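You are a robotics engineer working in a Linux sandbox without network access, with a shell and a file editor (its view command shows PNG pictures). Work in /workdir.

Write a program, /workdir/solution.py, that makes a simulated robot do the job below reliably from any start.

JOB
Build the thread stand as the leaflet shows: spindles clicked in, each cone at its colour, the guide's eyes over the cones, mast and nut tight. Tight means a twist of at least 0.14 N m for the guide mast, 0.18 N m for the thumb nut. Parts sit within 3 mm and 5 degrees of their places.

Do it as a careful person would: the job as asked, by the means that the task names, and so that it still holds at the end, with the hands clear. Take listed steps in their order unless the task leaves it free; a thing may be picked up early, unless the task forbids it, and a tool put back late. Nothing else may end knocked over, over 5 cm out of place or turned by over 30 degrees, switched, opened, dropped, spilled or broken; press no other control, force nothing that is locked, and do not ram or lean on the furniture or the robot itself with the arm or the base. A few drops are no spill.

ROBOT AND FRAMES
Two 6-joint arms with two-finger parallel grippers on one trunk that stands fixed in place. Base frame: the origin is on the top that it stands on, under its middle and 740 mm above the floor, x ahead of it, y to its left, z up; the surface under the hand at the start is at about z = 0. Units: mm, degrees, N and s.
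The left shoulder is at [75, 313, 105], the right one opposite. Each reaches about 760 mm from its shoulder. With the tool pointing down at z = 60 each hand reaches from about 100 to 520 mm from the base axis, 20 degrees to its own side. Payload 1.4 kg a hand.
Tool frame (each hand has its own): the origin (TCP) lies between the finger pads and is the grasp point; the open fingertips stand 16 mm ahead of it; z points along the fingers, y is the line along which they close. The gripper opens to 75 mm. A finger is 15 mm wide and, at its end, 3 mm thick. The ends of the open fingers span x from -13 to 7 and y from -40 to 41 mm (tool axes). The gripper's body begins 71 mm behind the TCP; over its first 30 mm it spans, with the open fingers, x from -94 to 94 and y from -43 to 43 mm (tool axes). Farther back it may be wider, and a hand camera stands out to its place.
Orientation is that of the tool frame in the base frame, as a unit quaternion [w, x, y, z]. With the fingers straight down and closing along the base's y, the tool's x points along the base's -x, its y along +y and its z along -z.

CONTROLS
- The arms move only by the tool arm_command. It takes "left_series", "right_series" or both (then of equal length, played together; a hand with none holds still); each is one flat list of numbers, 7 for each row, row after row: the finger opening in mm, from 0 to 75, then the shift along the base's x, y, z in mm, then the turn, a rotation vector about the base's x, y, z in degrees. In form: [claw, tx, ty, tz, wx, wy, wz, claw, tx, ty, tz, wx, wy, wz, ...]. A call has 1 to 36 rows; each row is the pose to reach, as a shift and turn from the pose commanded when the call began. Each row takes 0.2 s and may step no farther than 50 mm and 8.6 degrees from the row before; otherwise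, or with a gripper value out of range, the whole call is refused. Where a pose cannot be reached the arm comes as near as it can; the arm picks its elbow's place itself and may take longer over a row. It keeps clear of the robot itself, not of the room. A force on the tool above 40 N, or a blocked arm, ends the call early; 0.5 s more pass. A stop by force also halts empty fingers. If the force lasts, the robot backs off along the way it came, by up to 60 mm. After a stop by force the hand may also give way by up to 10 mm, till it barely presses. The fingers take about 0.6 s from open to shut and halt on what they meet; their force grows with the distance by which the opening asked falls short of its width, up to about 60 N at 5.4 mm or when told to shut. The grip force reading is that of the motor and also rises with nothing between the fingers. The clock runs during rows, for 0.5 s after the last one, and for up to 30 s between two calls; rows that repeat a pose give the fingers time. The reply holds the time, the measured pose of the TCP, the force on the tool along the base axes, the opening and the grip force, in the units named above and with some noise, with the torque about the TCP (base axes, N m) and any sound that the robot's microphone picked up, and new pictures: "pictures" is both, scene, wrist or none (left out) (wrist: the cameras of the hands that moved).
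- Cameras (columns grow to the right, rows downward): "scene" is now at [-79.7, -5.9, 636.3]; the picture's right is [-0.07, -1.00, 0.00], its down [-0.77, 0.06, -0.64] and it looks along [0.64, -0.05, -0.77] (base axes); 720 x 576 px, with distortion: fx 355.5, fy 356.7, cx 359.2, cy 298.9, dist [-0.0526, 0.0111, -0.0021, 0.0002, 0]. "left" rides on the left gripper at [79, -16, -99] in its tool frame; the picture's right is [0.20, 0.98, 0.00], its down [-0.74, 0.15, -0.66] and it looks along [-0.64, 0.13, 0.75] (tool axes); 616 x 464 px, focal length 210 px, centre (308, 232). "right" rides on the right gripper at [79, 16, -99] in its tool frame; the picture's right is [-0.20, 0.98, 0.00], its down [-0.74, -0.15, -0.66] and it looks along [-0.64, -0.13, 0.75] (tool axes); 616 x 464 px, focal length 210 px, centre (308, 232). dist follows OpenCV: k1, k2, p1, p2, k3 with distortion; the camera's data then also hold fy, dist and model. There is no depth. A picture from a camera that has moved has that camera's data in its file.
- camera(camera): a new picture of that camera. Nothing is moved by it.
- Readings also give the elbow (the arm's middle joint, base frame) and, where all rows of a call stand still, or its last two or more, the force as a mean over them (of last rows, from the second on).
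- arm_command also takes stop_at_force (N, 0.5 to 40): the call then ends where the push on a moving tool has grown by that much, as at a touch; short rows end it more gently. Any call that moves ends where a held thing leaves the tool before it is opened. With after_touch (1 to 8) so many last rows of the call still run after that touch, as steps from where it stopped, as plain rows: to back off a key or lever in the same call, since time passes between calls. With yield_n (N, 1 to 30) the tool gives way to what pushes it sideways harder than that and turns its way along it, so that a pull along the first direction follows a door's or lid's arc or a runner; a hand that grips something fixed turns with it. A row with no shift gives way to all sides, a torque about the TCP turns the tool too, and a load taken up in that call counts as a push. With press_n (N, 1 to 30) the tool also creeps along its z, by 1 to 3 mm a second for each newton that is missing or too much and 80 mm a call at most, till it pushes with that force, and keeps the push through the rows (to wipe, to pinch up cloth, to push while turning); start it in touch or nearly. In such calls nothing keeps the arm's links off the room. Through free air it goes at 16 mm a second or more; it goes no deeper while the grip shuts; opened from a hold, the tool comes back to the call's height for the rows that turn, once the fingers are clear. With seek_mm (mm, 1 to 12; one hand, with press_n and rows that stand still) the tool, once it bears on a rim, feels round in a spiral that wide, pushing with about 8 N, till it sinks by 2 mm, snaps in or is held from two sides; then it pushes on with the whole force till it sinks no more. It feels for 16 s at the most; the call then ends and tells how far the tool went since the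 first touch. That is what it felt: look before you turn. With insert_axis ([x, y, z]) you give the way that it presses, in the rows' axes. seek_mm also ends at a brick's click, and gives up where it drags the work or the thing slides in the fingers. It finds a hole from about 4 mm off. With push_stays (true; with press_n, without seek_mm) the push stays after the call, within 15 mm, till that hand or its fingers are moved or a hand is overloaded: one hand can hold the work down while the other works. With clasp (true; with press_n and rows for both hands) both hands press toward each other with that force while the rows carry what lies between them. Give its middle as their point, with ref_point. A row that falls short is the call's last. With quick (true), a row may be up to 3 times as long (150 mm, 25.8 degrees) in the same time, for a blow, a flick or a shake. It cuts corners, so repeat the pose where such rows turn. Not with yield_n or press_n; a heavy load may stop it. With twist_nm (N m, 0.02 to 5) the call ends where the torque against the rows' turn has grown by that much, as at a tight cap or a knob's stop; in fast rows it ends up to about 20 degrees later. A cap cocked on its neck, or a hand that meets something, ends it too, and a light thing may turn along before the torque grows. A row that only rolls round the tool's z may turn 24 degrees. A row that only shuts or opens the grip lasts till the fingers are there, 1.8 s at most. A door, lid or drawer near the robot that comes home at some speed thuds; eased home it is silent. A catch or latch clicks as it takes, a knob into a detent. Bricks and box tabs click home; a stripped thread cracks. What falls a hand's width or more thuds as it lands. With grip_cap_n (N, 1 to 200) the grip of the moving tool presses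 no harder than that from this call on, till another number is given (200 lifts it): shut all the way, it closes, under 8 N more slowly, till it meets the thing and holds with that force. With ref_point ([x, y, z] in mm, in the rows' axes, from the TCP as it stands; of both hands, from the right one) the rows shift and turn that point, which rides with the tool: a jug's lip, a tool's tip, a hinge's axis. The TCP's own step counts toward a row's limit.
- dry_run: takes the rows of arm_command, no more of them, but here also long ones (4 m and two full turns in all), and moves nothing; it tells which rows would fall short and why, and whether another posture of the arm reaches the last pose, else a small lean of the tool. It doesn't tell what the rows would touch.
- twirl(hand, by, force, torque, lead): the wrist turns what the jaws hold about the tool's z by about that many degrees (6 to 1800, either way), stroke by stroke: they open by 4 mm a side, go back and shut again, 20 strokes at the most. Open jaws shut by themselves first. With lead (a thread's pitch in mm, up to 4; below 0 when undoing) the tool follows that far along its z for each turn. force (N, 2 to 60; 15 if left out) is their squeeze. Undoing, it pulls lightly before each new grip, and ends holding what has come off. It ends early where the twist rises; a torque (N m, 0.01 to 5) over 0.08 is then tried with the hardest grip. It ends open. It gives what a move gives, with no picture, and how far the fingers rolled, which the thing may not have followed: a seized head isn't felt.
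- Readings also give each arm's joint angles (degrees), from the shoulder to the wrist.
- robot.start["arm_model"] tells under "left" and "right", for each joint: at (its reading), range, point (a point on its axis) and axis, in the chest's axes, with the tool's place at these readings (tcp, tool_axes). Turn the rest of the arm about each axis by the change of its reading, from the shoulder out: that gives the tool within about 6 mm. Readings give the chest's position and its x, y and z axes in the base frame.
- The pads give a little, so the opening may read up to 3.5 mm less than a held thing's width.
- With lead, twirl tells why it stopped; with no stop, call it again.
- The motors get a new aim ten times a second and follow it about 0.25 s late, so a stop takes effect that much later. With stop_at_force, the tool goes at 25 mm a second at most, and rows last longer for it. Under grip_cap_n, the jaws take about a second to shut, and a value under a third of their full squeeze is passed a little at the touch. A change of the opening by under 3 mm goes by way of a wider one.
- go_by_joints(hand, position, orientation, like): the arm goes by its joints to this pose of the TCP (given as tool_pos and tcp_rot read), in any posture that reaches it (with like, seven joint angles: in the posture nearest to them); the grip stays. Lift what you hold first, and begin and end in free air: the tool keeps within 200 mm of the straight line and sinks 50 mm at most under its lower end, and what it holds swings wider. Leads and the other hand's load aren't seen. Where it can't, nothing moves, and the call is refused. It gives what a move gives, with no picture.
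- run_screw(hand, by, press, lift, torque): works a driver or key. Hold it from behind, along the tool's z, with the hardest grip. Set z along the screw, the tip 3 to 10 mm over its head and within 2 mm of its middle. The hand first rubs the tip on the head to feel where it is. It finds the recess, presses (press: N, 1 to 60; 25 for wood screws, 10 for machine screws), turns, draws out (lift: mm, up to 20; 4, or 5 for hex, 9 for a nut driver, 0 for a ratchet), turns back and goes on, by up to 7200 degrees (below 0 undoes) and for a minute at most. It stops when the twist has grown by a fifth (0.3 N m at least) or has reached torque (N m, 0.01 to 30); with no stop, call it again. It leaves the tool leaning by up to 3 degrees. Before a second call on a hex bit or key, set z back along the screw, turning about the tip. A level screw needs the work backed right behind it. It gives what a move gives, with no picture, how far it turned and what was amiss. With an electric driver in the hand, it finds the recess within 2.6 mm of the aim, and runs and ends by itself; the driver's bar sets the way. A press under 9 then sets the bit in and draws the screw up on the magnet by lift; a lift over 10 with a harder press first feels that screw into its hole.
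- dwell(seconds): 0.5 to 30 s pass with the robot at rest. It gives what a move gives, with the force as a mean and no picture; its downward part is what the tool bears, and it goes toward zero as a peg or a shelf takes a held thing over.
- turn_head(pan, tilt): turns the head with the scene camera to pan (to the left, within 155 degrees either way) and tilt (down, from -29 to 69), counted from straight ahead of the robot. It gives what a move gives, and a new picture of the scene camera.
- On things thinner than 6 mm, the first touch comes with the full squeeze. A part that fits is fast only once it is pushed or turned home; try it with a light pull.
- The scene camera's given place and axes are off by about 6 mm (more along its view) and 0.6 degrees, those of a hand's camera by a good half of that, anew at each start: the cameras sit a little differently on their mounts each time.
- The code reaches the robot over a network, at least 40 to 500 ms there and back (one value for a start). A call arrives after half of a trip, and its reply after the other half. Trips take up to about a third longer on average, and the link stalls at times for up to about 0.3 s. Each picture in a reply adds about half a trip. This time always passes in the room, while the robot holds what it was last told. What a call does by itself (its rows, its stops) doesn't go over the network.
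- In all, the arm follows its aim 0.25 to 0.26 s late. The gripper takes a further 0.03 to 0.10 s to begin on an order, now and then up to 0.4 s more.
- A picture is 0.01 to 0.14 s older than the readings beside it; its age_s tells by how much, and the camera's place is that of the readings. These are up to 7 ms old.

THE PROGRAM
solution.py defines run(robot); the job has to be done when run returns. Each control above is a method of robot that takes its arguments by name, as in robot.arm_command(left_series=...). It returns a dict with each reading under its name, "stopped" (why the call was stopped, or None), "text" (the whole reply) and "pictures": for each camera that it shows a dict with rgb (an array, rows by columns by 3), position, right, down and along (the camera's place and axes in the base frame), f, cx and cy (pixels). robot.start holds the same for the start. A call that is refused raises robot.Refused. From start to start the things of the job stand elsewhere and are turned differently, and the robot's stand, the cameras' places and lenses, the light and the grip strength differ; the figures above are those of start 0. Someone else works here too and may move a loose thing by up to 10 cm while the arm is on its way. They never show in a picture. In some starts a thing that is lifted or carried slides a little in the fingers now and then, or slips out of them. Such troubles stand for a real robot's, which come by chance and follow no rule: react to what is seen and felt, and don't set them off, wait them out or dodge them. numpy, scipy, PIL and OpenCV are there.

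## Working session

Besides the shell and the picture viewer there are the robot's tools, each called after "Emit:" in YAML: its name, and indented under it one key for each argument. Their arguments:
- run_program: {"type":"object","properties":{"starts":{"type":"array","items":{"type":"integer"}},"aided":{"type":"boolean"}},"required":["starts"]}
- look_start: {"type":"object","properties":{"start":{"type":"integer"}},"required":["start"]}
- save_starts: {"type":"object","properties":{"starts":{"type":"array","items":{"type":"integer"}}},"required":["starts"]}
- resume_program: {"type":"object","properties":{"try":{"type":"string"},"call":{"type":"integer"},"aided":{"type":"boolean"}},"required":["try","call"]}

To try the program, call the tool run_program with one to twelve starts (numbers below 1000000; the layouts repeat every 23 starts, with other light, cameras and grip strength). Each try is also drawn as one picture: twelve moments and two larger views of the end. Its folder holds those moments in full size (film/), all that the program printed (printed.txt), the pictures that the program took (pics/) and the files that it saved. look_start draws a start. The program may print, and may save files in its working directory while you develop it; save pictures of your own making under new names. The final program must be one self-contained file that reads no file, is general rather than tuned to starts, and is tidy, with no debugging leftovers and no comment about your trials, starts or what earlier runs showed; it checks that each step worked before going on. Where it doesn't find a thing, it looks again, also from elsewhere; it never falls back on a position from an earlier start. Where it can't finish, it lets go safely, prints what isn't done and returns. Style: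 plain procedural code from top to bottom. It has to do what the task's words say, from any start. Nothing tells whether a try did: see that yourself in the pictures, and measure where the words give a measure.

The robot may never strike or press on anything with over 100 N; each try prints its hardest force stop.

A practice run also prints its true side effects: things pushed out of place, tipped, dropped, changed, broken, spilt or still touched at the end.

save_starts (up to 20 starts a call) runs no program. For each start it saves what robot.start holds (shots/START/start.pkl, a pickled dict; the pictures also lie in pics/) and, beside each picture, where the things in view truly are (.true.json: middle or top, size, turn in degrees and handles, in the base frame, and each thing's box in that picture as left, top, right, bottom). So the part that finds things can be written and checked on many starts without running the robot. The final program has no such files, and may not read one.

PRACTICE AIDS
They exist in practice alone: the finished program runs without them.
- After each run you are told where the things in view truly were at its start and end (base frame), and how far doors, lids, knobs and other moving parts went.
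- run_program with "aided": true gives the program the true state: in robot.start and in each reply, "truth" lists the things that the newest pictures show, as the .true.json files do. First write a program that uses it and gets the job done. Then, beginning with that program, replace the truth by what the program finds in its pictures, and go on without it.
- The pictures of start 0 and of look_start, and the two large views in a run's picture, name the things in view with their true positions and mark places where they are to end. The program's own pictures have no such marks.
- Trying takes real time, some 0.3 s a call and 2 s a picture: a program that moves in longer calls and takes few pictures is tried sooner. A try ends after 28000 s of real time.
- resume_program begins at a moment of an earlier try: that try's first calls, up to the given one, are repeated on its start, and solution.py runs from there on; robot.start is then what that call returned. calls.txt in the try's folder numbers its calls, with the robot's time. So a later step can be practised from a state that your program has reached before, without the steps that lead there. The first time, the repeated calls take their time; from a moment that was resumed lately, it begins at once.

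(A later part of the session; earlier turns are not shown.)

```bash
cd /workdir; cat src/p3*.py src/p4*.py
```

```text
# ------------------------------------------------------------------ pictures

TINTS = ("steel", "grey", "dark", "light", "brass") + COLOURS
WOOD = {}
POSTS = np.array([[0, 0, 0, *UP, 90, 52, 40], [0, 0, 60, -0.28, 0, 0.96, 300, 24, 24]]
                 + [[*SHOULDER[hand][:2], 0, *UP, 135, 46, 46] for hand in SIDE]
                 + [[SHOULDER[hand][0], SHOULDER[hand][1] + aside, 0, *UP, 4, 50, 50] for hand in SIDE for aside in (-70, 70)])
SAMPLES = np.random.default_rng(0).standard_normal((1500, 6))
NEAR_FINGER = np.array([(6, 0, 16), (6, 3, 16), (-4, 0, 16), (6, 26, -60), (6, 2, -60), (-48, 0, -22),
                        (-70, 0, -60), (-14, 38, -66)], float)
PALM_CORNERS = np.array([(x, y * half, z) for y in (-1, 1) for x, half, z in (
    (2, 46, -72), (2, 46, -90), (-14, 46, -58), (-94, 46, -54), (-40, 56, -90), (-14, 40, -150))], float)


def project(view, local):
    """Pixels of points given in the camera's frame."""
    depth = np.maximum(local[..., 2], 5)
    x, y = local[..., 0] / depth, local[..., 1] / depth
    if view["dist"].any():
        k1, k2, p1, p2 = view["dist"][:4]
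        r2 = np.minimum(x * x + y * y, 4)
        scale = 1 + r2 * (k1 + k2 * r2) + 2 * p1 * y + 2 * p2 * x
        x, y = x * scale + p2 * r2, y * scale + p1 * r2
    lens = view["lens"]
    return np.stack([x * lens[0, 0] + lens[0, 2], y * lens[1, 1] + lens[1, 2]], -1)


def pixels_of(view, points):
    eye, axes = camera_pose(view)
    return project(view, (points - eye) @ axes)


def points_at_height(view, pixels, height):
    """Where the pixels' rays come down to a height; far away for rays that do not."""
    eye, axes = camera_pose(view)
    flat = cv2.undistortPoints(np.array(pixels, float).reshape(-1, 1, 2), view["lens"], view["dist"])[:, 0]
    rays = np.c_[flat, np.ones(len(flat))] @ axes.T
    return eye + rays * (abs(eye[2] - height) / np.maximum(-rays[:, 2:], 1e-3))


def on_table(points):
    return (points[:, 0] > 20) & (points[:, 0] < 700) & (points[:, 1] > -720) & (points[:, 1] < 900)


def robot_mask(view):
    """The pixels that the robot itself fills, and the picture's rim."""
    mask = np.ones(view["rgb"].shape[:2], np.uint8)
    mask[4:-4, 4:-4] = 0
    eye, axes = camera_pose(view)
    for hand, arm in ARMS.items():
        if hand == view["camera"]:
            seat = camera_seat(hand)
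            finger = NEAR_FINGER + [0, arm["gap"] / 2, 0]
            for corners in (finger, finger * [1, -1, 1], PALM_CORNERS):
                hull = cv2.convexHull(project(view, (corners - seat[0]) @ seat[1]).round().astype(np.int32))
                cv2.fillConvexPoly(mask, hull, 1)
                cv2.polylines(mask, [hull], True, 1, 4)
        else:
            balls = np.vstack(arm_balls(hand, arm["joints"], arm["gap"]))
            local = (balls[:, :3] - eye) @ axes
            for pixel, at, radius in zip(project(view, local), local, balls[:, 3]):
                if at[2] > max(60, 0.45 * norm(at)):
                    cv2.circle(mask, pixel.astype(int), int(view["lens"][0, 0] * radius * norm(at) / at[2] ** 2 + 2), 1, -1)
    return mask > 0


def tint_maps(light, red, warm):
    """How much each pixel looks like each of TINTS, from its brightness and hue relative to the wood."""
    def near(centre_red, centre_warm, inner, outer):
        return ramp(np.hypot(red - centre_red, warm - centre_warm), outer, inner)
    grey = near(-0.16, -0.3, 0.12, 0.29)
    dark = np.maximum(grey, ramp(light, -0.8, -1.3) * near(-0.1, -0.2, 0.3, 0.45)) * ramp(light, 0.05, -0.55)
    return np.stack([0 * grey, grey, dark, grey * ramp(light, -0.7, 0), near(0.17, 0.6, 0.28, 0.52),
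                     near(1.1, -0.2, 0.45, 0.9), near(-0.65, -0.9, 0.33, 0.62), near(-0.85, 0.2, 0.32, 0.62),
                     near(-0.02, 0.75, 0.28, 0.58)])


def edge_maps(tones):
    """The strength, from 0 to 1, of an edge across each of eight directions."""
    tones = tones * np.float32([1, 1.3, 1.3])
    across, down = (cv2.Sobel(tones, cv2.CV_32F, dx, 1 - dx, scale=1 / 8) for dx in (1, 0))
    xx, xy, yy = (across * across).sum(-1), (across * down).sum(-1), (down * down).sum(-1)
    maps = []
    for angle in np.arange(8) * np.pi / 8:
        c, s = float(np.cos(angle)), float(np.sin(angle))
        strength = c * c * xx + 2 * c * s * xy + s * s * yy
        maps.append(strength / (strength + 0.05 ** 2 + 4 * (xx + yy - strength)))
    return np.stack(maps)


def make_view(camera, picture):
    """A picture with its camera's data and the maps that the fits work on."""
    axes = Rotation.from_matrix(np.transpose([picture["right"], picture["down"], picture["along"]])).as_matrix()
    view = dict(camera=camera, given=(np.array(picture["position"], float), axes),
                dist=np.array(picture.get("dist", np.zeros(5)), float),
                rgb=cv2.GaussianBlur(np.float32(picture["rgb"]), (0, 0), 0.6),
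                lens=np.array([[picture["f"], 0, picture["cx"] - 0.5],
                               [0, picture.get("fy", picture["f"]), picture["cy"] - 0.5], [0, 0, 1]]))
    if camera in SIDE:
        view["joints"] = inverse(camera, chain(view["given"], invert(MOUNT[camera])))
        note_joints(camera, view["joints"])
    view["hidden"] = robot_mask(view)
    logs = np.log(view["rgb"] + 12)
    tones = np.dstack([logs.mean(-1), logs[..., 0] - logs[..., 1], logs[..., 1] - logs[..., 2]])
    rows, columns = np.array(np.nonzero(~view["hidden"][::6, ::6])) * 6
    table = tones[rows, columns][on_table(points_at_height(view, np.c_[columns, rows], 0))]
    table = table[(abs(table[:, 1] - 0.2) < 0.15) & (abs(table[:, 2] - 0.38) < 0.17)]
    if len(table) > 300:
        WOOD[camera] = np.median(table, 0)
    view["tones"] = tones - WOOD.get(camera, np.float32([4.9, 0.17, 0.32]))
    view["tints"] = tint_maps(*cv2.split(view["tones"]))
    view["edges"] = edge_maps(tones)
    return view


# ------------------------------------------------------------------ outlines

def ring(radius, spacing):
    count = max(int(2 * np.pi * radius / spacing), 10)
    angles = np.arange(count) * (2 * np.pi / count)
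    return np.array([np.cos(angles), np.sin(angles), 0 * angles]).T


def marks(points, along, outward, tint):
    """Outline samples: rows of (point, direction of the edge, outward direction, tint inside)."""
    rows = np.empty((len(points), 10))
    rows[:, :3], rows[:, 3:6], rows[:, 6:9], rows[:, 9] = points, along, outward, TINTS.index(tint)
    return rows


def moved_marks(pose, rows):
    return np.c_[rows[:, :3] @ pose[1].T + pose[0], rows[:, 3:6] @ pose[1].T, rows[:, 6:9] @ pose[1].T, rows[:, 9]]


def body_outline(body, eye, spacing):
    """The rims and flanks of a turned body that stand out for an eye given in the body's frame."""
    profile, tint, rounding = body["profile"], body["colour"], body["rounding"]
    steps = np.diff(profile, axis=0)
    normals = steps[:, ::-1] * [1, -1] / norm(steps, axis=1)[:, None]
    found = []
    for index in range(1, len(profile) - 1):
        before, after = normals[index - 1], normals[index]
        if before[0] * after[1] - before[1] * after[0] > 0:
            corner = profile[index] - rounding * (before + after) / (1 + before @ after)
            spokes = ring(corner[0], spacing)
            sight = np.c_[spokes @ eye, np.full(len(spokes), eye[2])] - corner
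            faces = (sight @ before > 0).astype(int) + (sight @ after > 0)
            across = sight[:, ::-1] * [1, -1]
            outward = np.where(faces[:, None] == 1, across * (across @ (before + after))[:, None], before + after)
            outward = (spokes * outward[:, :1] + UP * outward[:, 1:]) / norm(outward, axis=1)[:, None]
            rows = marks(spokes * corner[0] + UP * corner[1] + rounding * outward, spokes @ rot_z(np.pi / 2), outward, tint)
            rows[faces == 2, 9] = TINTS.index("steel")
            found.append(rows[(faces == 1) | ((faces == 2) & (index in body["creases"]))])
    for (radius, height), step, normal in zip(profile, steps, normals):
        if step[1] > 2:
            cosine = (radius - normal[1] * (eye[2] - height) / normal[0]) / max(norm(eye[:2]), 1e-6)
            count = int(norm(step) / spacing) + 1
            flank = [radius, height] + step * (np.arange(count)[:, None] + 0.5) / count
            for sign in (-1, 1) if abs(cosine) < 1 else ():
                spoke = rot_z(np.arctan2(eye[1], eye[0]) + sign * np.arccos(cosine))[:, 0]
                plane = np.array([spoke, UP])
                found.append(marks(flank @ plane, step @ plane / norm(step), normal @ plane, tint))
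    return np.vstack(found)


def disc_outline(centre, radius, spacing, tint):
    spokes = ring(radius, 0.7 * spacing)
    return marks(centre + radius * spokes, spokes @ rot_z(np.pi / 2), spokes, tint)


def far_edges(half, eye, spacing, tint):
    """Those edges of a block's top face behind which the eye sees the table."""
    found = []
    for quarter in range(4):
        (outward, along, _), reach, length = rot_z(quarter * np.pi / 2).T, half[quarter % 2], half[1 - quarter % 2]
        if eye @ outward < reach:
            stations = np.arange(-0.86 * length, 0.86 * length, 2.5 * spacing)[:, None]
            found.append(marks(reach * outward + stations * along, along, outward, tint))
    return found


def shape_outline(kind, eye, spacing):
    """The outline of a part in its own frame; the rack's takes in the spindles that stand in it."""
    if kind == "plate":
        found = far_edges([PLATE_HALF] * 2, eye, spacing, "light")
        for hole, dot, colour in zip(HOLES, DOTS, PARTS["plate"]["colours"]):
            found += [disc_outline(hole, 4.9, spacing, "dark"), disc_outline(dot, 10.3, spacing, colour)]
    elif kind == "rack":
        found = far_edges(RACK_HALF, eye, spacing, "steel")
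        for name, hole in RACK_HOLES.items():
            foot = hole - PIN * UP
            found.append(moved_marks((foot, np.eye(3)), shape_outline("spindle", eye - foot, 1.5 * spacing))
                         if name in racked() else disc_outline(hole, 5.2, spacing, "steel"))
    else:
        found = [moved_marks(body["pose"], body_outline(body, (eye - body["pose"][0]) @ body["pose"][1], spacing))
                 for body in SHAPES[kind] if body["colour"]]
    rows = np.vstack(found)
    return rows[~blocked(eye, rows[:, :3], FRUSTA[kind], -0.6)]


def blocked(eye, points, frusta, margin):
    """Whether the line from each point to the eye passes through one of the frusta, grown by a margin."""
    if not len(frusta):
        return np.zeros(len(points), bool)
    rays, starts = eye - points, points[:, None] - frusta[:, :3]
    axis, length, foot, top = frusta[:, 3:6], frusta[:, 6], frusta[:, 7], frusta[:, 8]
    level, climb = (starts * axis).sum(-1), rays @ axis.T + 1e-9
    ends = (-margin - level) / climb, (length + margin - level) / climb
    first, last = np.maximum(np.minimum(*ends), 0), np.minimum(np.maximum(*ends), 1)
    radius, growth = foot + margin + (top - foot) / length * level, (top - foot) / length * climb
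    a = (rays ** 2).sum(-1)[:, None] - climb ** 2 - growth ** 2
    b = (starts * rays[:, None]).sum(-1) - level * climb - radius * growth
    c = (starts ** 2).sum(-1) - level ** 2 - radius ** 2
    least = np.min([t * (a * t + 2 * b) + c for t in (first, last, np.clip(-b / (a + 1e-9), first, last))], 0)
    return ((least < 0) & (first < last)).any(1)


def whole_outline(view, kind, pose, pitch):
    """A part's outline, sampled every few pixels: points, their outward directions in the picture, and tints."""
    eye, axes = camera_pose(view)
    local_eye = (eye - pose[0]) @ pose[1]
    rows = moved_marks(pose, shape_outline(kind, local_eye, pitch * norm(local_eye - MIDDLE[kind]) / view["lens"][0, 0]))
    local = (rows[:, :3] - eye) @ axes
    pixels = project(view, local)
    normals = (project(view, local + 0.1 * rows[:, 3:6] @ axes) - pixels)[:, ::-1] * [1, -1]
    normals *= np.sign(((project(view, local + 0.1 * rows[:, 6:9] @ axes) - pixels) * normals).sum(1))[:, None]
    normals /= norm(normals, axis=1)[:, None] + 1e-12
    return rows[:, :3], normals, rows[:, 9].astype(int)


def outline(view, kind, pose, others, pitch=2.5):
    """That much of an outline as nothing hides, and what share of the whole it is."""
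    eye, axes = camera_pose(view)
    points, normals, tints = whole_outline(view, kind, pose, pitch)
    local = (points - eye) @ axes
    shown = ~lookup(view["hidden"][None], 0, project(view, local)) & (local[:, 2] > 25)
    shown[shown] = ~blocked(eye, points[shown], others, 1.0)
    return points[shown], normals[shown], tints[shown], shown.sum() / max(len(shown), 1)


def lookup(maps, layers, pixels):
    columns = np.clip(pixels[..., 0] + 0.5, 0, maps.shape[2] - 1).astype(int)
    rows = np.clip(pixels[..., 1] + 0.5, 0, maps.shape[1] - 1).astype(int)
    return maps[layers, rows, columns]


def match(view, pixels, normals, tints, reach=1.5):
    """How well each outline sample lies on an edge that has the part's colour on its inner side."""
    directions = np.round(np.arctan2(normals[:, 1], normals[:, 0]) * 8 / np.pi).astype(int) % 8
    edge = lookup(view["edges"], directions, pixels)
    inside = lookup(view["tints"], tints, pixels - reach * normals)
    outside = lookup(view["tints"], tints, pixels + reach * normals)
    return np.where(tints == 0, edge, 0.5 * edge * (0.3 + 0.7 * inside) + 0.5 * (inside - 0.8 * outside))


def standing_frusta(*without):
    """All that is known to stand about or be held, as frusta."""
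    return np.vstack([frusta_at(part["kind"], part_pose(name)) for name, part in PARTS.items() if name not in without]
                     + [POSTS])


# ------------------------------------------------------------------ fitting a part to a picture

def pixel_rates(view, points, centre):
    """The points' pixels, and how these move with a shift of the part and a turn about its centre."""
    pixels = pixels_of(view, points)
    moves = [np.tile(unit, (len(points), 1)) for unit in np.eye(3)] + [np.cross(unit, points - centre) for unit in np.eye(3)]
    return pixels, (pixels_of(view, points + 1e-4 * np.array(moves)) - pixels) / 1e-4


def nudged(pose, change):
    return pose[0] + change[:3], turn(change[3:]) @ pose[1]


def edge_offsets(view, pixels, normals, width):
    """How far along its normal each sample lies from the likeliest edge, and how clear that edge is."""
    steps = np.arange(-5, 5.1, 0.5)
    lines = pixels[:, None] + normals[:, None] * steps[:, None]
    aside = normals[:, None, ::-1] * [0.8, -0.8]
    shades = sum(cv2.remap(view["rgb"], np.float32(lines + k * aside), None, cv2.INTER_CUBIC) for k in (-1, 0, 1)) / 3
    slope = norm(shades[:, 2:] - shades[:, :-2], axis=2) / (norm(shades, axis=2).mean(1)[:, None] + 25)
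    before, middle, after = slope[:, :-2], slope[:, 1:-1], slope[:, 2:]
    merit = np.sqrt(middle) * (middle >= before) * (middle > after) * np.exp(-0.5 * (steps[2:-2] / width) ** 2)
    best = np.arange(len(pixels)), merit.argmax(1)
< truncated lines 285-352 >
..., np.eye(6)) > evidence(fit, whiten @ firm @ whiten.T) + 6
        fit.update(whiten=whiten, slid=slid, merit=fit["snug"] + fit["score"] - 0.008 * norm(fit["guess"]) ** 2 - 0.03 * slid)
    return max(fits, key=lambda fit: fit["merit"], default=None)


def measure(view, name, least=0.45, loose=np.zeros((6, 1)), learn=True):
    """Fits a part to a picture and takes the fit in. True: seen, False: not there, None: not in view.

    The part may have slid in the modes of loose; the fit itself tells whether it has.
    """
    part, pose, camera = PARTS[name], part_pose(name), camera_pose(view)
    others = standing_frusta(name, *(racked() if name == "rack" else ()))
    points, _, _, share = outline(view, part["kind"], pose, others)
    if len(points) < 12 or share < 0.15:
        return None
    rows = sensitivity(lambda: chain(camera, chain(invert(camera_pose(view)), part_pose(name))),
                       [name, view["camera"], part["holder"]])
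    blur = np.diag(pose_spread(0.05 + 0.12 * norm(pose[0] - camera[0]) / view["lens"][0, 0], 0.2, 0.08, 0.08) ** 2)
    fit = best_fit(view, part["kind"], pose, others, rows @ BELIEF["cov"] @ rows.T + blur,
                   rows[:, BELIEF["slots"][name]] @ loose)
    if not fit:
        return None
    view.setdefault("fits", {})[name] = f"{fit['snug']:.2f}/{fit['score']:.2f}/{share:.1f}/{norm(fit['guess']):.1f}" + " SLID" * bool(fit["slid"])  # dbg
    least -= 0.08 * (part["kind"] in ("spindle", "rack"))
    if fit["snug"] < least or (fit["score"] < 0.7 * least and fit["snug"] < 0.8) or norm(fit["guess"]) > 6:
        if share < 0.5:
            return None
        part["misses"] += 1
        return False
    part["misses"] = 0
    if learn and not part["unsure"]:
        doubt(name, loose * fit["slid"])
        soften = np.linalg.inv(np.eye(6) + fit["information"] @ fit["whiten"] @ blur @ fit["whiten"].T)
        fuse(fit["whiten"] @ rows, soften @ fit["information"], soften @ fit["pull"])
    return True


# ------------------------------------------------------------------ finding things on the table

BOXES = {}
LEAFLET_HALF = 210
TABLE_GRID = np.mgrid[30:690:3, -670:860:3, 0:1].reshape(3, -1).T.astype(float)
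KEY_SPOTS = {"pad": ("dark", [10]), "adapter": ("dark", [17]), "guide": ("dark", [8]), "nut": ("brass", [18]),
             "mast": ("grey", [165]), "spindle": ("grey", [30, 85]), "rack": ("grey", [89]),
             **{colour: (colour, [40]) for colour in COLOURS}}
LEAST_SCORE = {"pad": 0.5, "adapter": 0.48, "guide": 0.45, "nut": 0.52, "mast": 0.48, "spindle": 0.45, "rack": 0.4,
               **{colour: 0.4 for colour in COLOURS}}
EMPTY_SPOTS = []
SOUGHT_IN_VAIN = []


def find_plate(view):
    """Finds the square of four colour dots, and so the plate and which colour belongs where."""
    dots = []
    for colour in COLOURS:
        _, _, stats, centres = cv2.connectedComponentsWithStats(np.uint8(view["tints"][TINTS.index(colour)] > 0.5))
        places = points_at_height(view, centres, PLATE_TOP)
        dots.append(places[(stats[:, 4] > 12) & (stats[:, 4] < 220) & on_table(places)])
    best = None
    for choice in np.ndindex(*map(len, dots)):
        places = np.array([dot[index] for dot, index in zip(dots, choice)])
        spokes = (places - places.mean(0)) @ [1, 1j, 0]
        axes = rot_z(np.angle(-np.sum(spokes ** 4)) / 4)
        misses = norm((places - places.mean(0)) @ axes - DOTS[:, None], axis=2)
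        if best is None or misses.min(1).max() < best[0]:
            best = misses.min(1).max(), (places.mean(0), axes), [COLOURS[index] for index in misses.argmin(1)]
    if best is None or best[0] > 9:
        return False
    set_part("plate", "plate", best[1], pose_spread(12, 0.7, 0.05, 2))
    PARTS["plate"]["colours"] = best[2]
    return bool(measure(view, "plate"))


def find_leaflet(view):
    """Notes the leaflet's foot line behind the plate, so that the hands keep off it."""
    centre = part_pose("plate")[0]
    grid = np.mgrid[125:500:4, -330:331:10, 0:1].T[0] + [*centre[:2], 0]
    paper = lookup(view["tints"], TINTS.index("grey"), pixels_of(view, grid))
    runs = np.lib.stride_tricks.sliding_window_view(paper, 8, axis=1).min(2) > 0.4
    feet = grid[np.arange(len(grid)), runs.argmax(1)][runs.any(1)] - [0, centre[1], 0]
    inner = feet[abs(feet[:, 1]) < 150]
    if len(inner) > 15:
        slope = np.median((inner[8:, 0] - inner[:-8, 0]) / (inner[8:, 1] - inner[:-8, 1]))
        ahead = np.median(inner[:, 0] - slope * inner[:, 1])
        along, middles = feet[abs(feet[:, 0] - ahead - slope * feet[:, 1]) < 12, 1], np.arange(-120, 121, 5)
        counts = (abs(along - middles[:, None]) <= LEAFLET_HALF).sum(1)
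        middles = middles[counts >= counts.max() - 1]
        axes = rot_z(-np.arctan(slope)) @ rot_y(12 * DEG)
        BOXES["leaflet"] = (([ahead, centre[1], 0] + axes @ [20, middles.mean(), 150], axes),
                            np.array([22, LEAFLET_HALF + np.ptp(middles) / 2, 160]))


def looks_alike(kind, other):
    """Whether a part of another kind could be taken for one of this kind."""
    tints = [KEY_SPOTS[kind][0], "light" if other == "plate" else KEY_SPOTS[other][0]]
    return tints[0] in ("grey", tints[1]) or sorted(tints) == ["brass", "yellow"]


def sight_limits(view, kind, *without):
    """For each pixel, the level distance from the camera up to which a part of this kind can be made out.

    The known parts cut it short; it is nil on those that look alike, on the colour dots and on the robot.
    """
    (eye, axes), spokes, rows = camera_pose(view), ring(1, 0.4), standing_frusta(*without)
    ends = rows[:, :3] + np.outer([0, 1], rows[:, 6])[..., None] * rows[:, 3:6]
    layers = sorted(zip(norm((ends - eye)[..., :2], axis=2).min(0), rows), key=lambda layer: -layer[0])
    unlike = [name for name, part in PARTS.items() if not looks_alike(kind, part["kind"])]
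    dots = [np.r_[chain(part_pose("plate"), (dot, np.eye(3)))[0], UP, 1, 11, 11] for dot in DOTS]
    limits = np.full(view["hidden"].shape, 1e4, np.float32)
    for distance, row in layers + [(0.0, row) for row in [*standing_frusta(*without, *unlike), *dots]]:
        rim = spokes[:, :2] @ np.linalg.svd(row[None, 3:6])[2][1:]
        local = (row[:3] + np.vstack([rim * row[7], rim * row[8] + row[3:6] * row[6]]) - eye) @ axes
        if local[:, 2].min() > 20:
            hull = cv2.convexHull(project(view, local).round().astype(np.int32))
            cv2.fillConvexPoly(limits, hull, distance)
            cv2.polylines(limits, [hull], True, distance, 3)
    return limits * (cv2.dilate(np.uint8(view["hidden"]), np.ones((9, 9), np.uint8)) == 0)


def scores_at(view, kind, places, axes, limits):
    """How well the part's outline matches at each of many places; hidden stretches count a little against it.

    A few samples of the outline sort out the hopeless places first.
    """
    scores, distances = np.zeros(len(places)), norm((places - camera_pose(view)[0])[:, :2], axis=1)
    cells = pixels_of(view, places) // (0.35 * view["lens"][0, 0]) @ [1000, 1]
    for cell in np.unique(cells):
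        group = np.nonzero(cells == cell)[0]
        middle = places[group].mean(0)
        whole = whole_outline(view, kind, (middle, axes), 3)
        for step in (len(whole[0]) // 14 + 1, 1):
            points, normals, tints = (column[::step] for column in whole)
            pixels = pixels_of(view, points + (places[group] - middle)[:, None])
            shown = lookup(limits[None], 0, pixels) > distances[group, None]
            scores[group] = (match(view, pixels, normals, tints) * shown).sum(1) / (0.75 * shown.sum(1) + 0.25 * len(points) + 1)
            group = group[scores[group] > 0.25]
    return scores


def over_plate(places, margin=0.0):
    return abs((places - part_pose("plate")[0]) @ part_pose("plate")[1])[..., :2].max(-1) < PLATE_HALF + margin


def vacant_spots(view, name, without):
    """The spots in a camera's range at which a part may lie: on the table or, once it was lost, on the plate."""
    spots = TABLE_GRID[(view["camera"] == "scene") | (norm((TABLE_GRID - camera_pose(view)[0])[:, :2], axis=1) < 420)]
    free = ~over_plate(spots, 8) | (over_plate(spots, -8) & (name in LOST))
    if "leaflet" in BOXES:
        (middle, axes), half = BOXES["leaflet"]
        local = (spots - middle) @ axes
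        free &= (local[:, 0] < -half[0] - 18) | (abs(local[:, 1]) > half[1] + local[:, 0])
    for row in standing_frusta("plate", *without):
        if row[2] < 12 and row[5] > 0.9:
            free &= (spots[:, 0] - row[0]) ** 2 + (spots[:, 1] - row[1]) ** 2 > (row[7] + 5) ** 2
    return spots[free] + PLATE_TOP * over_plate(spots[free])[:, None] * UP


def candidates(view, name, spots, limits):
    """For each way in which a part may rest, the few poses at which its outline matches a picture best.

    Only such poses are scored in which the part's first and last key spot show the right colour.
    """
    kind, chosen = PART_KINDS[name], []
    tint, heights = KEY_SPOTS[kind]
    keys = np.outer(heights, UP) + ([RACK_HOLES[spindle] for spindle in racked()] if kind == "rack" else 0)
    slack = np.ones((9, 9) if kind in COLOURS else (5, 5), np.uint8)
    shade = cv2.dilate(view["tints"][TINTS.index(tint)] * (limits > 0), slack)[None] > 0.3
    for lean_deg in RESTING_LEANS_DEG[kind][:None if name in LOST else 1]:
        place, axes = standing_on(kind, np.zeros(3), rot_y(lean_deg * DEG))
        place -= (place + axes @ keys[0]) * [1, 1, 0]
        hits, found = spots[lookup(shade, 0, pixels_of(view, spots + place + axes @ keys[0]))], []
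        span, step = {"rack": (360 if name in PARTS else 180, 3), "guide": (90, 3)}.get(kind, (360, 300 / MIDDLE[kind][2] if lean_deg % 180 else 360))
        for spin in map(rot_z, np.arange(0, span, step) * DEG):
            places = hits + spin @ place
            places = places[lookup(shade, 0, pixels_of(view, places + spin @ axes @ keys[-1]))]
            scores = scores_at(view, kind, places, spin @ axes, limits)
            found += [(scores[k], (places[k], spin @ axes)) for k in np.nonzero(scores > 0.6 * LEAST_SCORE[kind])[0]]
        best = []
        for _, pose in sorted(found, key=lambda entry: -entry[0])[:2000]:
            if len(best) < (20 if kind == "spindle" else 5) and all(norm(pose[0] - other[0]) > 20 or norm(pose[1] - other[1]) > 1.5 for other in best):
                best.append(pose)
        chosen += best
    if kind == "spindle" and "rack" in PARTS:
        chosen += [chain(part_pose("rack"), (hole - PIN * UP, np.eye(3))) for hole in RACK_HOLES.values()]
    return chosen


def one_sidedness(view, pose):
    """How unlike the two sides of a supposed spindle look, from 0 to 1; if they differ, it is rather the edge of something."""
    axis = pose[0] + np.outer(np.arange(10, 100, 8), pose[1][:, 2])
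    across = np.cross(pose[1][:, 2], pose[0] - camera_pose(view)[0])
    sides = pixels_of(view, axis + np.outer([-14, 14], across / norm(across))[:, None])
    return np.ptp(lookup(view["tints"], TINTS.index("grey"), sides).mean(1))


def missing():
    """The loose parts that were never found, were lost, or were not where they should be at the last look."""
    return [name for name in PART_KINDS if name not in racked() and (name != "rack" or racked())
            and (name not in PARTS or (PARTS[name]["misses"] and not PARTS[name]["holder"]))]


def locate(name, views, radius=np.inf):
    """Looks through some pictures for a part, around where it is expected, and takes the pose that suits them best.

    After each search in vain, a poorer match will do.
    """
    kind, without, best = PART_KINDS[name], missing() + racked() * (name == "rack"), (-np.inf, None)
    least = LEAST_SCORE[kind] - 0.06 * min(SOUGHT_IN_VAIN.count(name), 3)
    if name in ("mast", "rack") and name not in LOST:
        sights = [sight_limits(view, kind, *without, *(set(PARTS) - {"mast", *RACK_HOLES})) for view in views]
    else:
        sights = [sight_limits(view, kind, *without) for view in views]
    expected = part_pose(name)[0] if name in PARTS else LOST.get(name, part_pose("plate")[0])
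    others = standing_frusta(*without)
    notes = []  # dbg
    spots = vacant_spots(views[0], name, without)
    spots = spots[norm(spots - expected, axis=1) < radius + MIDDLE[kind][2]]
    for pose in [pose for view, limits in zip(views, sights) for pose in candidates(view, name, spots, limits)]:
        middle, scores, snugs = middle_of(kind, pose), [], []
        modes = about(middle - pose[0], pose_spread(3, 0.3, 0.3, 3 + 10 * (kind in ("nut", "adapter"))))
        for view, limits in zip(views, sights):
            fit = best_fit(view, kind, pose, others, modes @ modes.T) or dict(pose=pose, snug=0.0)
            pose = fit["pose"]
            scores.append(scores_at(view, kind, pose[0][None], pose[1], limits)[0]
                          - (0.2 * one_sidedness(view, pose) if kind == "spindle" else 0))
            snugs.append(fit["snug"])
        score = np.mean(scores)
        if len(views) == 1:
            score -= 0.1 * sum(norm((middle - spot)[:2]) < 30 for spot in EMPTY_SPOTS)
        merit = score + 0.5 * np.mean(snugs) - norm(middle - expected) / 4000
        notes.append((round(float(merit), 2), round(float(score), 2), *middle[:2].round().astype(int).tolist(), round(lean(pose) / DEG), round(np.arctan2(*pose[1][1::-1, 2]) / DEG)))  # dbg
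        if score > least and merit > best[0]:
            best = merit, pose
    dbg("find", name, views[0]["camera"], best[1] is not None, *sorted(notes)[::-1][:4])
    if best[1] is not None:
        note_found(name, best[1], views)


def resting(kind, pose):
    """The pose in which a part would come to rest on the table or the plate."""
    tip = min(np.array(RESTING_LEANS_DEG[kind]) * DEG - lean(pose), key=abs)
    hinge, spot = np.cross(UP, pose[1][:, 2]), middle_of(kind, pose) * [1, 1, 0]
    return standing_on(kind, spot + PLATE_TOP * over_plate(spot) * UP, turn(tip * hinge / (norm(hinge) + 1e-9)) @ pose[1])


def note_found(name, pose, views):
    """Takes in a part that has turned up. One that was lost stays unsure until it has been seen from two sides."""
    kind = PART_KINDS[name]
    if kind == "spindle" and lean(pose) < 45 * DEG:
        set_part(name, kind, pose, pose_spread(2, 0.2, 2, 0), pivot=PIN)
    else:
        pose = resting(kind, pose)
        propped = name in LOST and over_plate(middle_of(kind, pose), 30)
        set_part(name, kind, pose, pose_spread(10, 0.1 + 4 * propped, 0.1 + 5 * propped, 4), pivot=MIDDLE[kind][2])
    for spindle in racked() if kind == "rack" else ():
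        set_part(spindle, "spindle", (RACK_HOLES[spindle] - PIN * UP, np.eye(3)), pose_spread(0.3, 0.2, 0.2, 0), "rack", PIN)
    for view in views:
        measure(view, name, 0.35)
    PARTS[name].update(misses=0, unsure=name in LOST and len(views) < 2)


def find_missing(view, names):
    for name in names:
        if name in missing():
            locate(name, [view])
```

```bash
cd /workdir; sed -n 280,356p src/p3*.py; cat src/p5*.py
```

```text
    shades = sum(cv2.remap(view["rgb"], np.float32(lines + k * aside), None, cv2.INTER_CUBIC) for k in (-1, 0, 1)) / 3
    slope = norm(shades[:, 2:] - shades[:, :-2], axis=2) / (norm(shades, axis=2).mean(1)[:, None] + 25)
    before, middle, after = slope[:, :-2], slope[:, 1:-1], slope[:, 2:]
    merit = np.sqrt(middle) * (middle >= before) * (middle > after) * np.exp(-0.5 * (steps[2:-2] / width) ** 2)
    best = np.arange(len(pixels)), merit.argmax(1)
    bend = np.minimum(before[best] - 2 * middle[best] + after[best], -1e-9)
    offsets = steps[2:-2][best[1]] + np.clip(0.25 * (before[best] - after[best]) / bend, -0.25, 0.25)
    return offsets, ramp(middle[best], 0.02, 0.09) * (merit[best] > 0)


def rough_fits(view, kind, pose, others, root):
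    """A few poses, in units of the prior's spread, at which the outline matches best."""
    points, normals, tints, _ = outline(view, kind, pose, others, 4)
    if len(points) < 6:
        return []
    pixels, rates = pixel_rates(view, points, pose[0])
    rates = np.float32(root.T @ rates.reshape(6, -1))
    span = np.sqrt((rates ** 2).sum() / len(points))
    seeds, scale = np.zeros((1, 6)), 1.3
    while span * scale > 0.8:
        count = len(SAMPLES) if span > 3 else 300
        trials = np.vstack([seeds, seeds[np.arange(count) % len(seeds)] + scale * SAMPLES[:count]])
        moves = (np.float32(trials) @ rates).reshape(len(trials), -1, 2)
        scores = match(view, np.float32(pixels) + moves, np.float32(normals), tints).mean(1) - 0.004 * (trials ** 2).sum(1)
        seeds = []
        while len(seeds) < 6 and scores.max() > -1:
            best = scores.argmax()
            seeds.append(trials[best])
            scores[((moves - moves[best]) ** 2).sum(2).mean(1) < 1.5 ** 2] = -1
        seeds, scale = np.array(seeds), scale / 2.5
    return list(seeds[:3])


def fine_fit(view, kind, pose, others, root, guess):
    """Slides the outline onto the picture's edges, from a guess in units of the prior's spread."""
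    for width in (2.0, 1.5, 1.2):
        trial = nudged(pose, root @ guess)
        points, normals, tints, share = outline(view, kind, trial, others)
        if len(points) < 10:
            return None
        pixels, rates = pixel_rates(view, points, trial[0])
        offsets, clear = edge_offsets(view, pixels, normals, width)
        design = np.c_[(rates * normals).sum(2).T @ root, np.full(len(points), 0.15 if tints.any() else 0.35)]
        wanted = offsets + design[:, :6] @ guess
        misses = offsets
        for _ in range(4):
            weights = clear / (1 + (misses / (0.4 * width)) ** 2) ** 2 / (0.45 ** 2 + 0.05 ** 2 * len(points))
            information = design.T @ (design * weights[:, None])
            pull = design.T @ (weights * wanted)
            solution = np.linalg.solve(information + np.eye(7), pull)
            misses = wanted - design @ solution
        guess = solution[:6]
    swell = information[:6, 6] / (information[6, 6] + 1)
    return dict(guess=guess, share=share, count=len(points), pose=nudged(pose, root @ guess),
                information=information[:6, :6] - np.outer(swell, information[6, :6]), pull=pull[:6] - swell * pull[6],
                snug=float(np.mean(np.minimum(2 * clear, 1) / (1 + (misses / 0.8) ** 4))),
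                score=float(match(view, pixels, normals, tints).mean()))


def evidence(fit, cov):
    """The log likelihood of a fit under a prior of this covariance."""
    spread = np.eye(6) + cov @ fit["information"]
    return (fit["pull"] @ np.linalg.solve(spread, cov @ fit["pull"]) - np.linalg.slogdet(spread)[1]) / 2


def best_fit(view, kind, pose, others, firm, slide=np.zeros((6, 1))):
    """The likeliest fit of a part whose pose has the covariance firm, unless it has slid in the modes of slide."""
    root = np.linalg.cholesky(firm + slide @ slide.T)
    whiten = np.linalg.inv(root)
    guesses = rough_fits(view, kind, pose, others, root) + [np.zeros(6)] * bool(slide.any())
    fits = list(filter(None, (fine_fit(view, kind, pose, others, root, guess) for guess in guesses)))
    for fit in fits:
        slid = evidence(fit, np.eye(6)) > evidence(fit, whiten @ firm @ whiten.T) + 6
        fit.update(whiten=whiten, slid=slid, merit=fit["snug"] + fit["score"] - 0.008 * norm(fit["guess"]) ** 2 - 0.03 * slid)
    return max(fits, key=lambda fit: fit["merit"], default=None)


# ------------------------------------------------------------------ room to move

WALL = (np.array([850.0, 0, 400]), np.eye(3)), np.array([100.0, 1500, 500])
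KEEP_OFF = np.c_[POSTS[:, :6], [(85, 65, 35), (300, 24, 24)] + [(108, 58, 58)] * 2 + [(58, 38, 36)] * 4]


def skin_of(kind):
    """Points on a part's surface, as balls without size."""
    points = []
    for row in FRUSTA[kind]:
        across = np.linalg.svd(row[None, 3:6])[2][1:]
        for share in np.linspace(0, 1, int(row[6] / 30) + 2):
            radius = row[7] + share * (row[8] - row[7])
            points.append(row[:3] + share * row[6] * row[3:6] + radius * ring(radius, 14)[::1 + 2 * (radius < 9), :2] @ across)
    return np.pad(np.vstack(points), ((0, 0), (0, 1)))


SKIN = {kind: skin_of(kind) for kind in SHAPES}


def held_by(hand):
    return next((name for name, part in PARTS.items() if part["holder"] == hand), None)


def surroundings(*without):
    """What an arm has to keep clear of: frusta and boxes."""
    boxes = [WALL, *BOXES.values()]
    if "plate" in PARTS:
        boxes.append((raised(part_pose("plate"), -PLATE_TOP / 2), np.array([PLATE_HALF, PLATE_HALF, PLATE_TOP / 2])))
    if "rack" in PARTS:
        boxes.append((raised(part_pose("rack"), -RACK_TOP / 2), RACK_HALF))
    return standing_frusta("rack", *without), boxes


def gaps_to(balls, world):
    """The least gap between the balls and each frustum, each box and, last, the table."""
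    (frusta, boxes), centres = world, balls[:, :3]
    feet, axis, length = frusta[:, :3], frusta[:, 3:6], frusta[:, 6]
    level = centres @ axis.T - (feet * axis).sum(1)
    radial = np.sqrt(abs((centres ** 2).sum(1)[:, None] - 2 * centres @ feet.T + (feet ** 2).sum(1) - level ** 2))
    out = radial - frusta[:, 7] - (frusta[:, 8] - frusta[:, 7]) * np.clip(level / length, 0, 1)
    over = np.maximum(-level, level - length)
    gaps = [np.where((out > 0) & (over > 0), np.sqrt(out ** 2 + over ** 2), np.maximum(out, over))]
    for (middle, axes), half in boxes:
        beyond = abs((centres - middle) @ axes) - half
        gaps.append(norm(np.maximum(beyond, 0), axis=1) + np.minimum(beyond.max(1), 0))
    return (np.column_stack(gaps + [centres[:, 2]]) - balls[:, 3:]).min(0)


def self_room(hand, joints, gap):
    """A measure like a gap that falls to zero where the robot would no longer let the arm come nearer to its body."""
    (upper, fore, wrist, tool), (body, fingers) = links(hand, joints), hand_balls(hand, gap)
    body[body[:, 0] < 0, 3] += 10
    outer = np.vstack([placed(wrist, LINK_BALLS[2]), placed(tool, np.vstack([body, fingers]))])
    every = np.vstack([outer, placed(fore, LINK_BALLS[1]), placed(upper, LINK_BALLS[0][-2:])])
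    own = np.array([[*upper[0], *upper[1][:, 2], UPPER_ARM[2], 36, 16]])
    return 3 * (min(gaps_to(every, (KEEP_OFF, []))[:-1].min(), gaps_to(outer, (own, []))[0]) - 11)


def upper_arm_room(balls, world):
    return gaps_to(balls, (world[0][:-len(POSTS)], world[1])).min() - 8


def room_for(hand):
    """A function that tells the least gap around this arm and its load, for any joint angles."""
    held, other, gap = held_by(hand), ARMS[OTHER[hand]], max(ARMS[hand]["gap"], ARMS[hand]["grip"])
    frusta, boxes = surroundings(held)
    balls = np.vstack(arm_balls(OTHER[hand], other["joints"], other["gap"]))
    balls = np.vstack([balls[balls[:, 3] > 15], balls[balls[:, 3] <= 15][::8] + [0, 0, 0, 14]])
    drums = np.c_[balls[:, :3] - balls[:, 3:] * UP, np.tile(UP, (len(balls), 1)), balls[:, 3:] * [2, 1, 1]]
    world = np.vstack([drums, frusta]), boxes
    load = placed(own_pose(held), SKIN[PARTS[held]["kind"]]) if held else np.zeros((0, 4))

    def room(joints):
        upper, *rest = arm_balls(hand, joints, gap)
        return min(gaps_to(np.vstack(rest + [placed(pose_at(hand, joints), load)]), world).min(),
                   upper_arm_room(upper, world), self_room(hand, joints, gap))
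    return room


# ------------------------------------------------------------------ moving the arms

ROBOT = {}
STIFFNESS = np.array([80.0, 80, 80, 40, 10, 10])
FRICTION = np.array([0.4, 0.5, 0.45, 0.5, 0.75, 0.7]) * DEG
LOAD_FRICTION = np.array([0, 0.07, 0.07, 0.35, 0.3, 0]) * DEG
PARKED = {hand: np.array([135 * side, 30, 45, 80, 0, 0]) * DEG for hand, side in SIDE.items()}
FOLDED = np.array([-12, 78, 72, 0, 0]) * DEG
JOINT_SETS = np.array(list(np.ndindex(*[2] * 6))[1:], bool)


class Trouble(Exception):
    """A step did not go as it should."""


def act(control, **arguments):
    try:
        reply = getattr(ROBOT["robot"], control)(**arguments)
    except ROBOT["robot"].Refused as refusal:
        raise Trouble(f"the robot refused a call: {refusal}")
    note_reply(reply)
    ROBOT["heard"] += "".join(line for line in reply["text"].splitlines() if line.startswith("heard"))
    return reply


def start_arms(robot):
    ROBOT.update(robot=robot, heard="", pan=None)
    note_reply(robot.start)
    for arm in ARMS.values():
        arm.update(command=arm["joints"], grip=75.0, width=0.0, ease=np.zeros(6), friction=np.ones(6), failed=[])


def stride(hand, first, second):
    """The step between two sets of joint angles, in full rows."""
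    (a, a_axes), (b, b_axes) = forward(hand, first), forward(hand, second)
    angle = np.arccos(min((np.sum(a_axes * b_axes) - 1) / 2, 1))
    return max(norm(b - a) / 48, angle / (8.3 * DEG), abs(second - first).max() / (12 * DEG))


def play(hand, commands, **options):
    """Sends joint commands as rows of tool poses."""
    arm = ARMS[hand]
    rows = [arm["command"]]
    for command in commands:
        length = stride(hand, rows[-1], command)
        rows += list(np.linspace(rows[-1], command, 2 if length < 1 else int(1.5 * length) + 2)[1:])
    for first in range(1, len(rows), 36):
        start, series = forward(hand, rows[first - 1]), []
        for command in rows[first:first + 36]:
            place, axes = forward(hand, command)
            series += [arm["grip"], *(place - start[0]), *(turn_vector(axes @ start[1].T) / DEG)]
        reply = act("arm_command", **{hand + "_series": [float(number) for number in series]}, **options)
        arm["command"] = command
        if reply["stopped"]:
            take_stand(hand, arm["joints"])
            if "twist_nm" in options and "torque" in reply["stopped"]:
                break
            raise Trouble(f"the {hand} arm was stopped: {reply['stopped']}")
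        if "out of reach" in reply["text"]:
            take_stand(hand, arm["joints"])
            if stride(hand, command, arm["joints"]) > 1:
                raise Trouble(f"the {hand} arm can't get there")
            return play(hand, rows[first + 36:], **options) if rows[first + 36:] else reply
    return reply


def take_stand(hand, joints):
    """Sets the commanded pose outright, as rows only ever add to it."""
    ARMS[hand]["command"] = joints
    place, axes = forward(hand, joints)
    try:
        act("go_by_joints", hand=hand, position=place.tolist(),
            orientation=np.roll(Rotation.from_matrix(axes).as_quat(), 1).tolist())
    except Trouble:
        pass


def set_grip(hand, opening, force=200):
    ARMS[hand]["grip"] = opening
    play(hand, [ARMS[hand]["command"]], grip_cap_n=force)


def leads(hand, joints, changes):
    """How far the commands must run ahead of joints that move by these changes, to overcome their friction."""
    arm = ARMS[hand]
    friction = arm["friction"] * (FRICTION + LOAD_FRICTION * abs(weight_torques(joints)))
    return arm["ease"] + friction * np.clip(changes / (0.003 * DEG), -1, 1)


def led(hand, path):
    """The commands that take the joints along a path."""
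    changes = np.diff([ARMS[hand]["joints"], *path], axis=0)
    return [joints + leads(hand, joints, change) for joints, change in zip(path, changes)]


def follow(hand, path, learn=True):
    """Leads the joints along a path, a point a row, and leaves them at ease. In free air it learns their friction."""
    arm, commands = ARMS[hand], led(hand, path)
    rest = path[-1] + arm["ease"]
    play(hand, commands + [commands[-1]] * 2 + [rest])
    if learn:
        way = np.sign(commands[-1] - rest) * (abs(commands[-1] - rest) > 0.2 * DEG)
        short = np.clip(path[-1] - arm["joints"], -DEG, DEG) * abs(way)
        arm["ease"] = np.clip(arm["ease"] + 0.45 * short, -2 * DEG, 2 * DEG)
        arm["friction"] = np.clip(arm["friction"] + 0.12 * way * short / DEG, 0.5, 2)


def paced(hand, points, speed):
    """Points along a path, one for each row, at a share of the full speed and with gentle ends."""
    along = np.cumsum([0] + [stride(hand, a, b) + 1e-6 for a, b in zip(points, points[1:])])
    count, steps = 0, np.zeros(1)
    while steps.sum() < along[-1]:
        count += 1
        steps = np.minimum(np.minimum(0.3 * np.arange(1, count + 1), 0.07 * np.arange(count, 0, -1) ** 1.7), 0.93 * speed)
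    stops = np.cumsum(steps) / steps.sum() * along[-1]
    return np.transpose([np.interp(stops, along, column) for column in np.transpose(points)])


def straight(hand, goal, speed=0.5):
    """The path that takes the tool straight to a pose."""
    place, axes = tool_pose(hand)
    shift, spin = goal[0] - place, turn_vector(goal[1] @ axes.T)
    points = [joints_for(hand, (place + share * shift, turn(share * spin) @ axes)) for share in np.linspace(0, 1, 9)]
    return paced(hand, np.clip(points, JOINT_LOW, JOINT_HIGH), speed)


def lifted(hand, joints, height):
    """The arm raised by a height, with the tool swung outward as far as the wrist needs for that."""
    place, axes = raised(forward(hand, joints), height)
    for swing in np.arange(0, 90, 2) * DEG:
        found = inverse(hand, (place, turn(-swing * rot_z(joints[0])[:, 1]) @ axes))
        if found[3] <= max(JOINT_HIGH[3] - 2 * DEG, joints[3] + 1e-6) and found[2] >= min(32 * DEG, joints[2] - 1e-6):
            break
    return np.clip(found, JOINT_LOW, JOINT_HIGH)


def joined(hand, corners):
    """Closely spaced joint angles along the straight lines between some."""
    return [joints for a, b in zip(corners, corners[1:]) for joints in np.linspace(a, b, int(2 * stride(hand, a, b)) + 3)]


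def travel(hand, goal):
    """Goes up, across and down to these joint angles, no higher than the things on the way ask for, or a tall one that is missing.

    To and from its parking place the arm swings round folded, since what stands beside the table is not known.
    """
    room, ends, best = room_for(hand), (ARMS[hand]["joints"], goal), (-np.inf, None)
    least = [min(room(end), 14) - 4 for end in ends]
    via = [np.r_[85 * DEG * SIDE[hand], FOLDED]] if max(end[0] * SIDE[hand] for end in ends) > 120 * DEG else []
    for level in range(240 if set(missing()) & {"mast", "rack", *COLOURS} else 0, 481, 40):
        rises = [max(level - forward(hand, end)[0][2], 0) for end in ends]
        legs = [[lifted(hand, end, height) for height in np.linspace(0, rise, int(rise / 25) + 2)]
                for end, rise in zip(ends, rises)]
        across = joined(hand, [legs[0][-1], *via, legs[1][-1]])
        spare = min([min(map(room, across)) - 28] + [2 * (min(map(room, leg)) - low) for leg, low in zip(legs, least)])
        if spare > best[0] + 1:
            best = spare, legs[0] + across + legs[1][::-1]
        if spare > 0:
            break
    dbg("  travel", hand, level, best[0])
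    if best[0] < -22:
        raise Trouble(f"there is no clear way for the {hand} arm")
    ARMS[hand]["ease"] *= 0.5
    follow(hand, paced(hand, best[1], 1.0), learn=False)
    take_stand(hand, ARMS[hand]["command"])


def parked(hand):
    return abs(ARMS[hand]["joints"] - PARKED[hand]).max() < 5 * DEG


def park(hand):
    if not parked(hand):
        travel(hand, PARKED[hand])


def park_high(hand):
    """Parks an arm by a way that passes over anything that may stand on the table."""
    joints = ARMS[hand]["joints"]
    corners = [lifted(hand, joints, height) for height in range(0, 181, 30)]
    corners += [np.r_[joints[0], FOLDED], np.r_[0.8 * PARKED[hand][0], FOLDED], PARKED[hand]]
    follow(hand, paced(hand, joined(hand, corners), 1.0), learn=False)
    take_stand(hand, ARMS[hand]["command"])


def jacobian(hand, joints, point):
    """How a point that rides with the tool shifts, and how the tool turns, with each joint."""
    back = invert(pose_at(hand, joints))
    moves = [chain(pose_at(hand, joints + 1e-5 * unit), back) for unit in np.eye(6)]
    return np.transpose([np.r_[place + axes @ point - point, axes[2, 1], axes[0, 2], axes[1, 0]]
                         for place, axes in moves]) / 1e-5


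def nudge(hand, point, miss, allowed):
    """Takes out a small miss (shift, turn) at a point with as few joints as will do, since each one that moves adds scatter."""
    rates, miss = allowed @ jacobian(hand, ARMS[hand]["joints"], point), allowed @ miss
    options = []
    for chosen in JOINT_SETS:
        change = np.zeros(6)
        change[chosen] = np.linalg.solve(rates[:, chosen].T @ rates[:, chosen] + np.eye(chosen.sum()) / (3 * DEG) ** 2,
                                         rates[:, chosen].T @ miss)
        options.append((norm(miss - rates @ change) ** 2 + norm(0.08 * DEG * rates[:, chosen]) ** 2, change))
    change = min(options, key=lambda option: option[0])[1]
    slack = np.clip(ARMS[hand]["slack"] + change / (0.1 * DEG), -1, 1) - ARMS[hand]["slack"]
    follow(hand, (ARMS[hand]["joints"] + change - 0.7 * value(hand)[12:18] * slack)[None])


def pushing(hand, joints, point, force, torque=(0, 0, 0)):
    """What to add to the joint commands so that the tool exerts a force (N) and a torque (N m) at a point."""
    return jacobian(hand, joints, point).T @ np.r_[np.divide(force, 1000), torque] / STIFFNESS


def relax(hand):
    play(hand, [ARMS[hand]["joints"] + ARMS[hand]["ease"]])
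```

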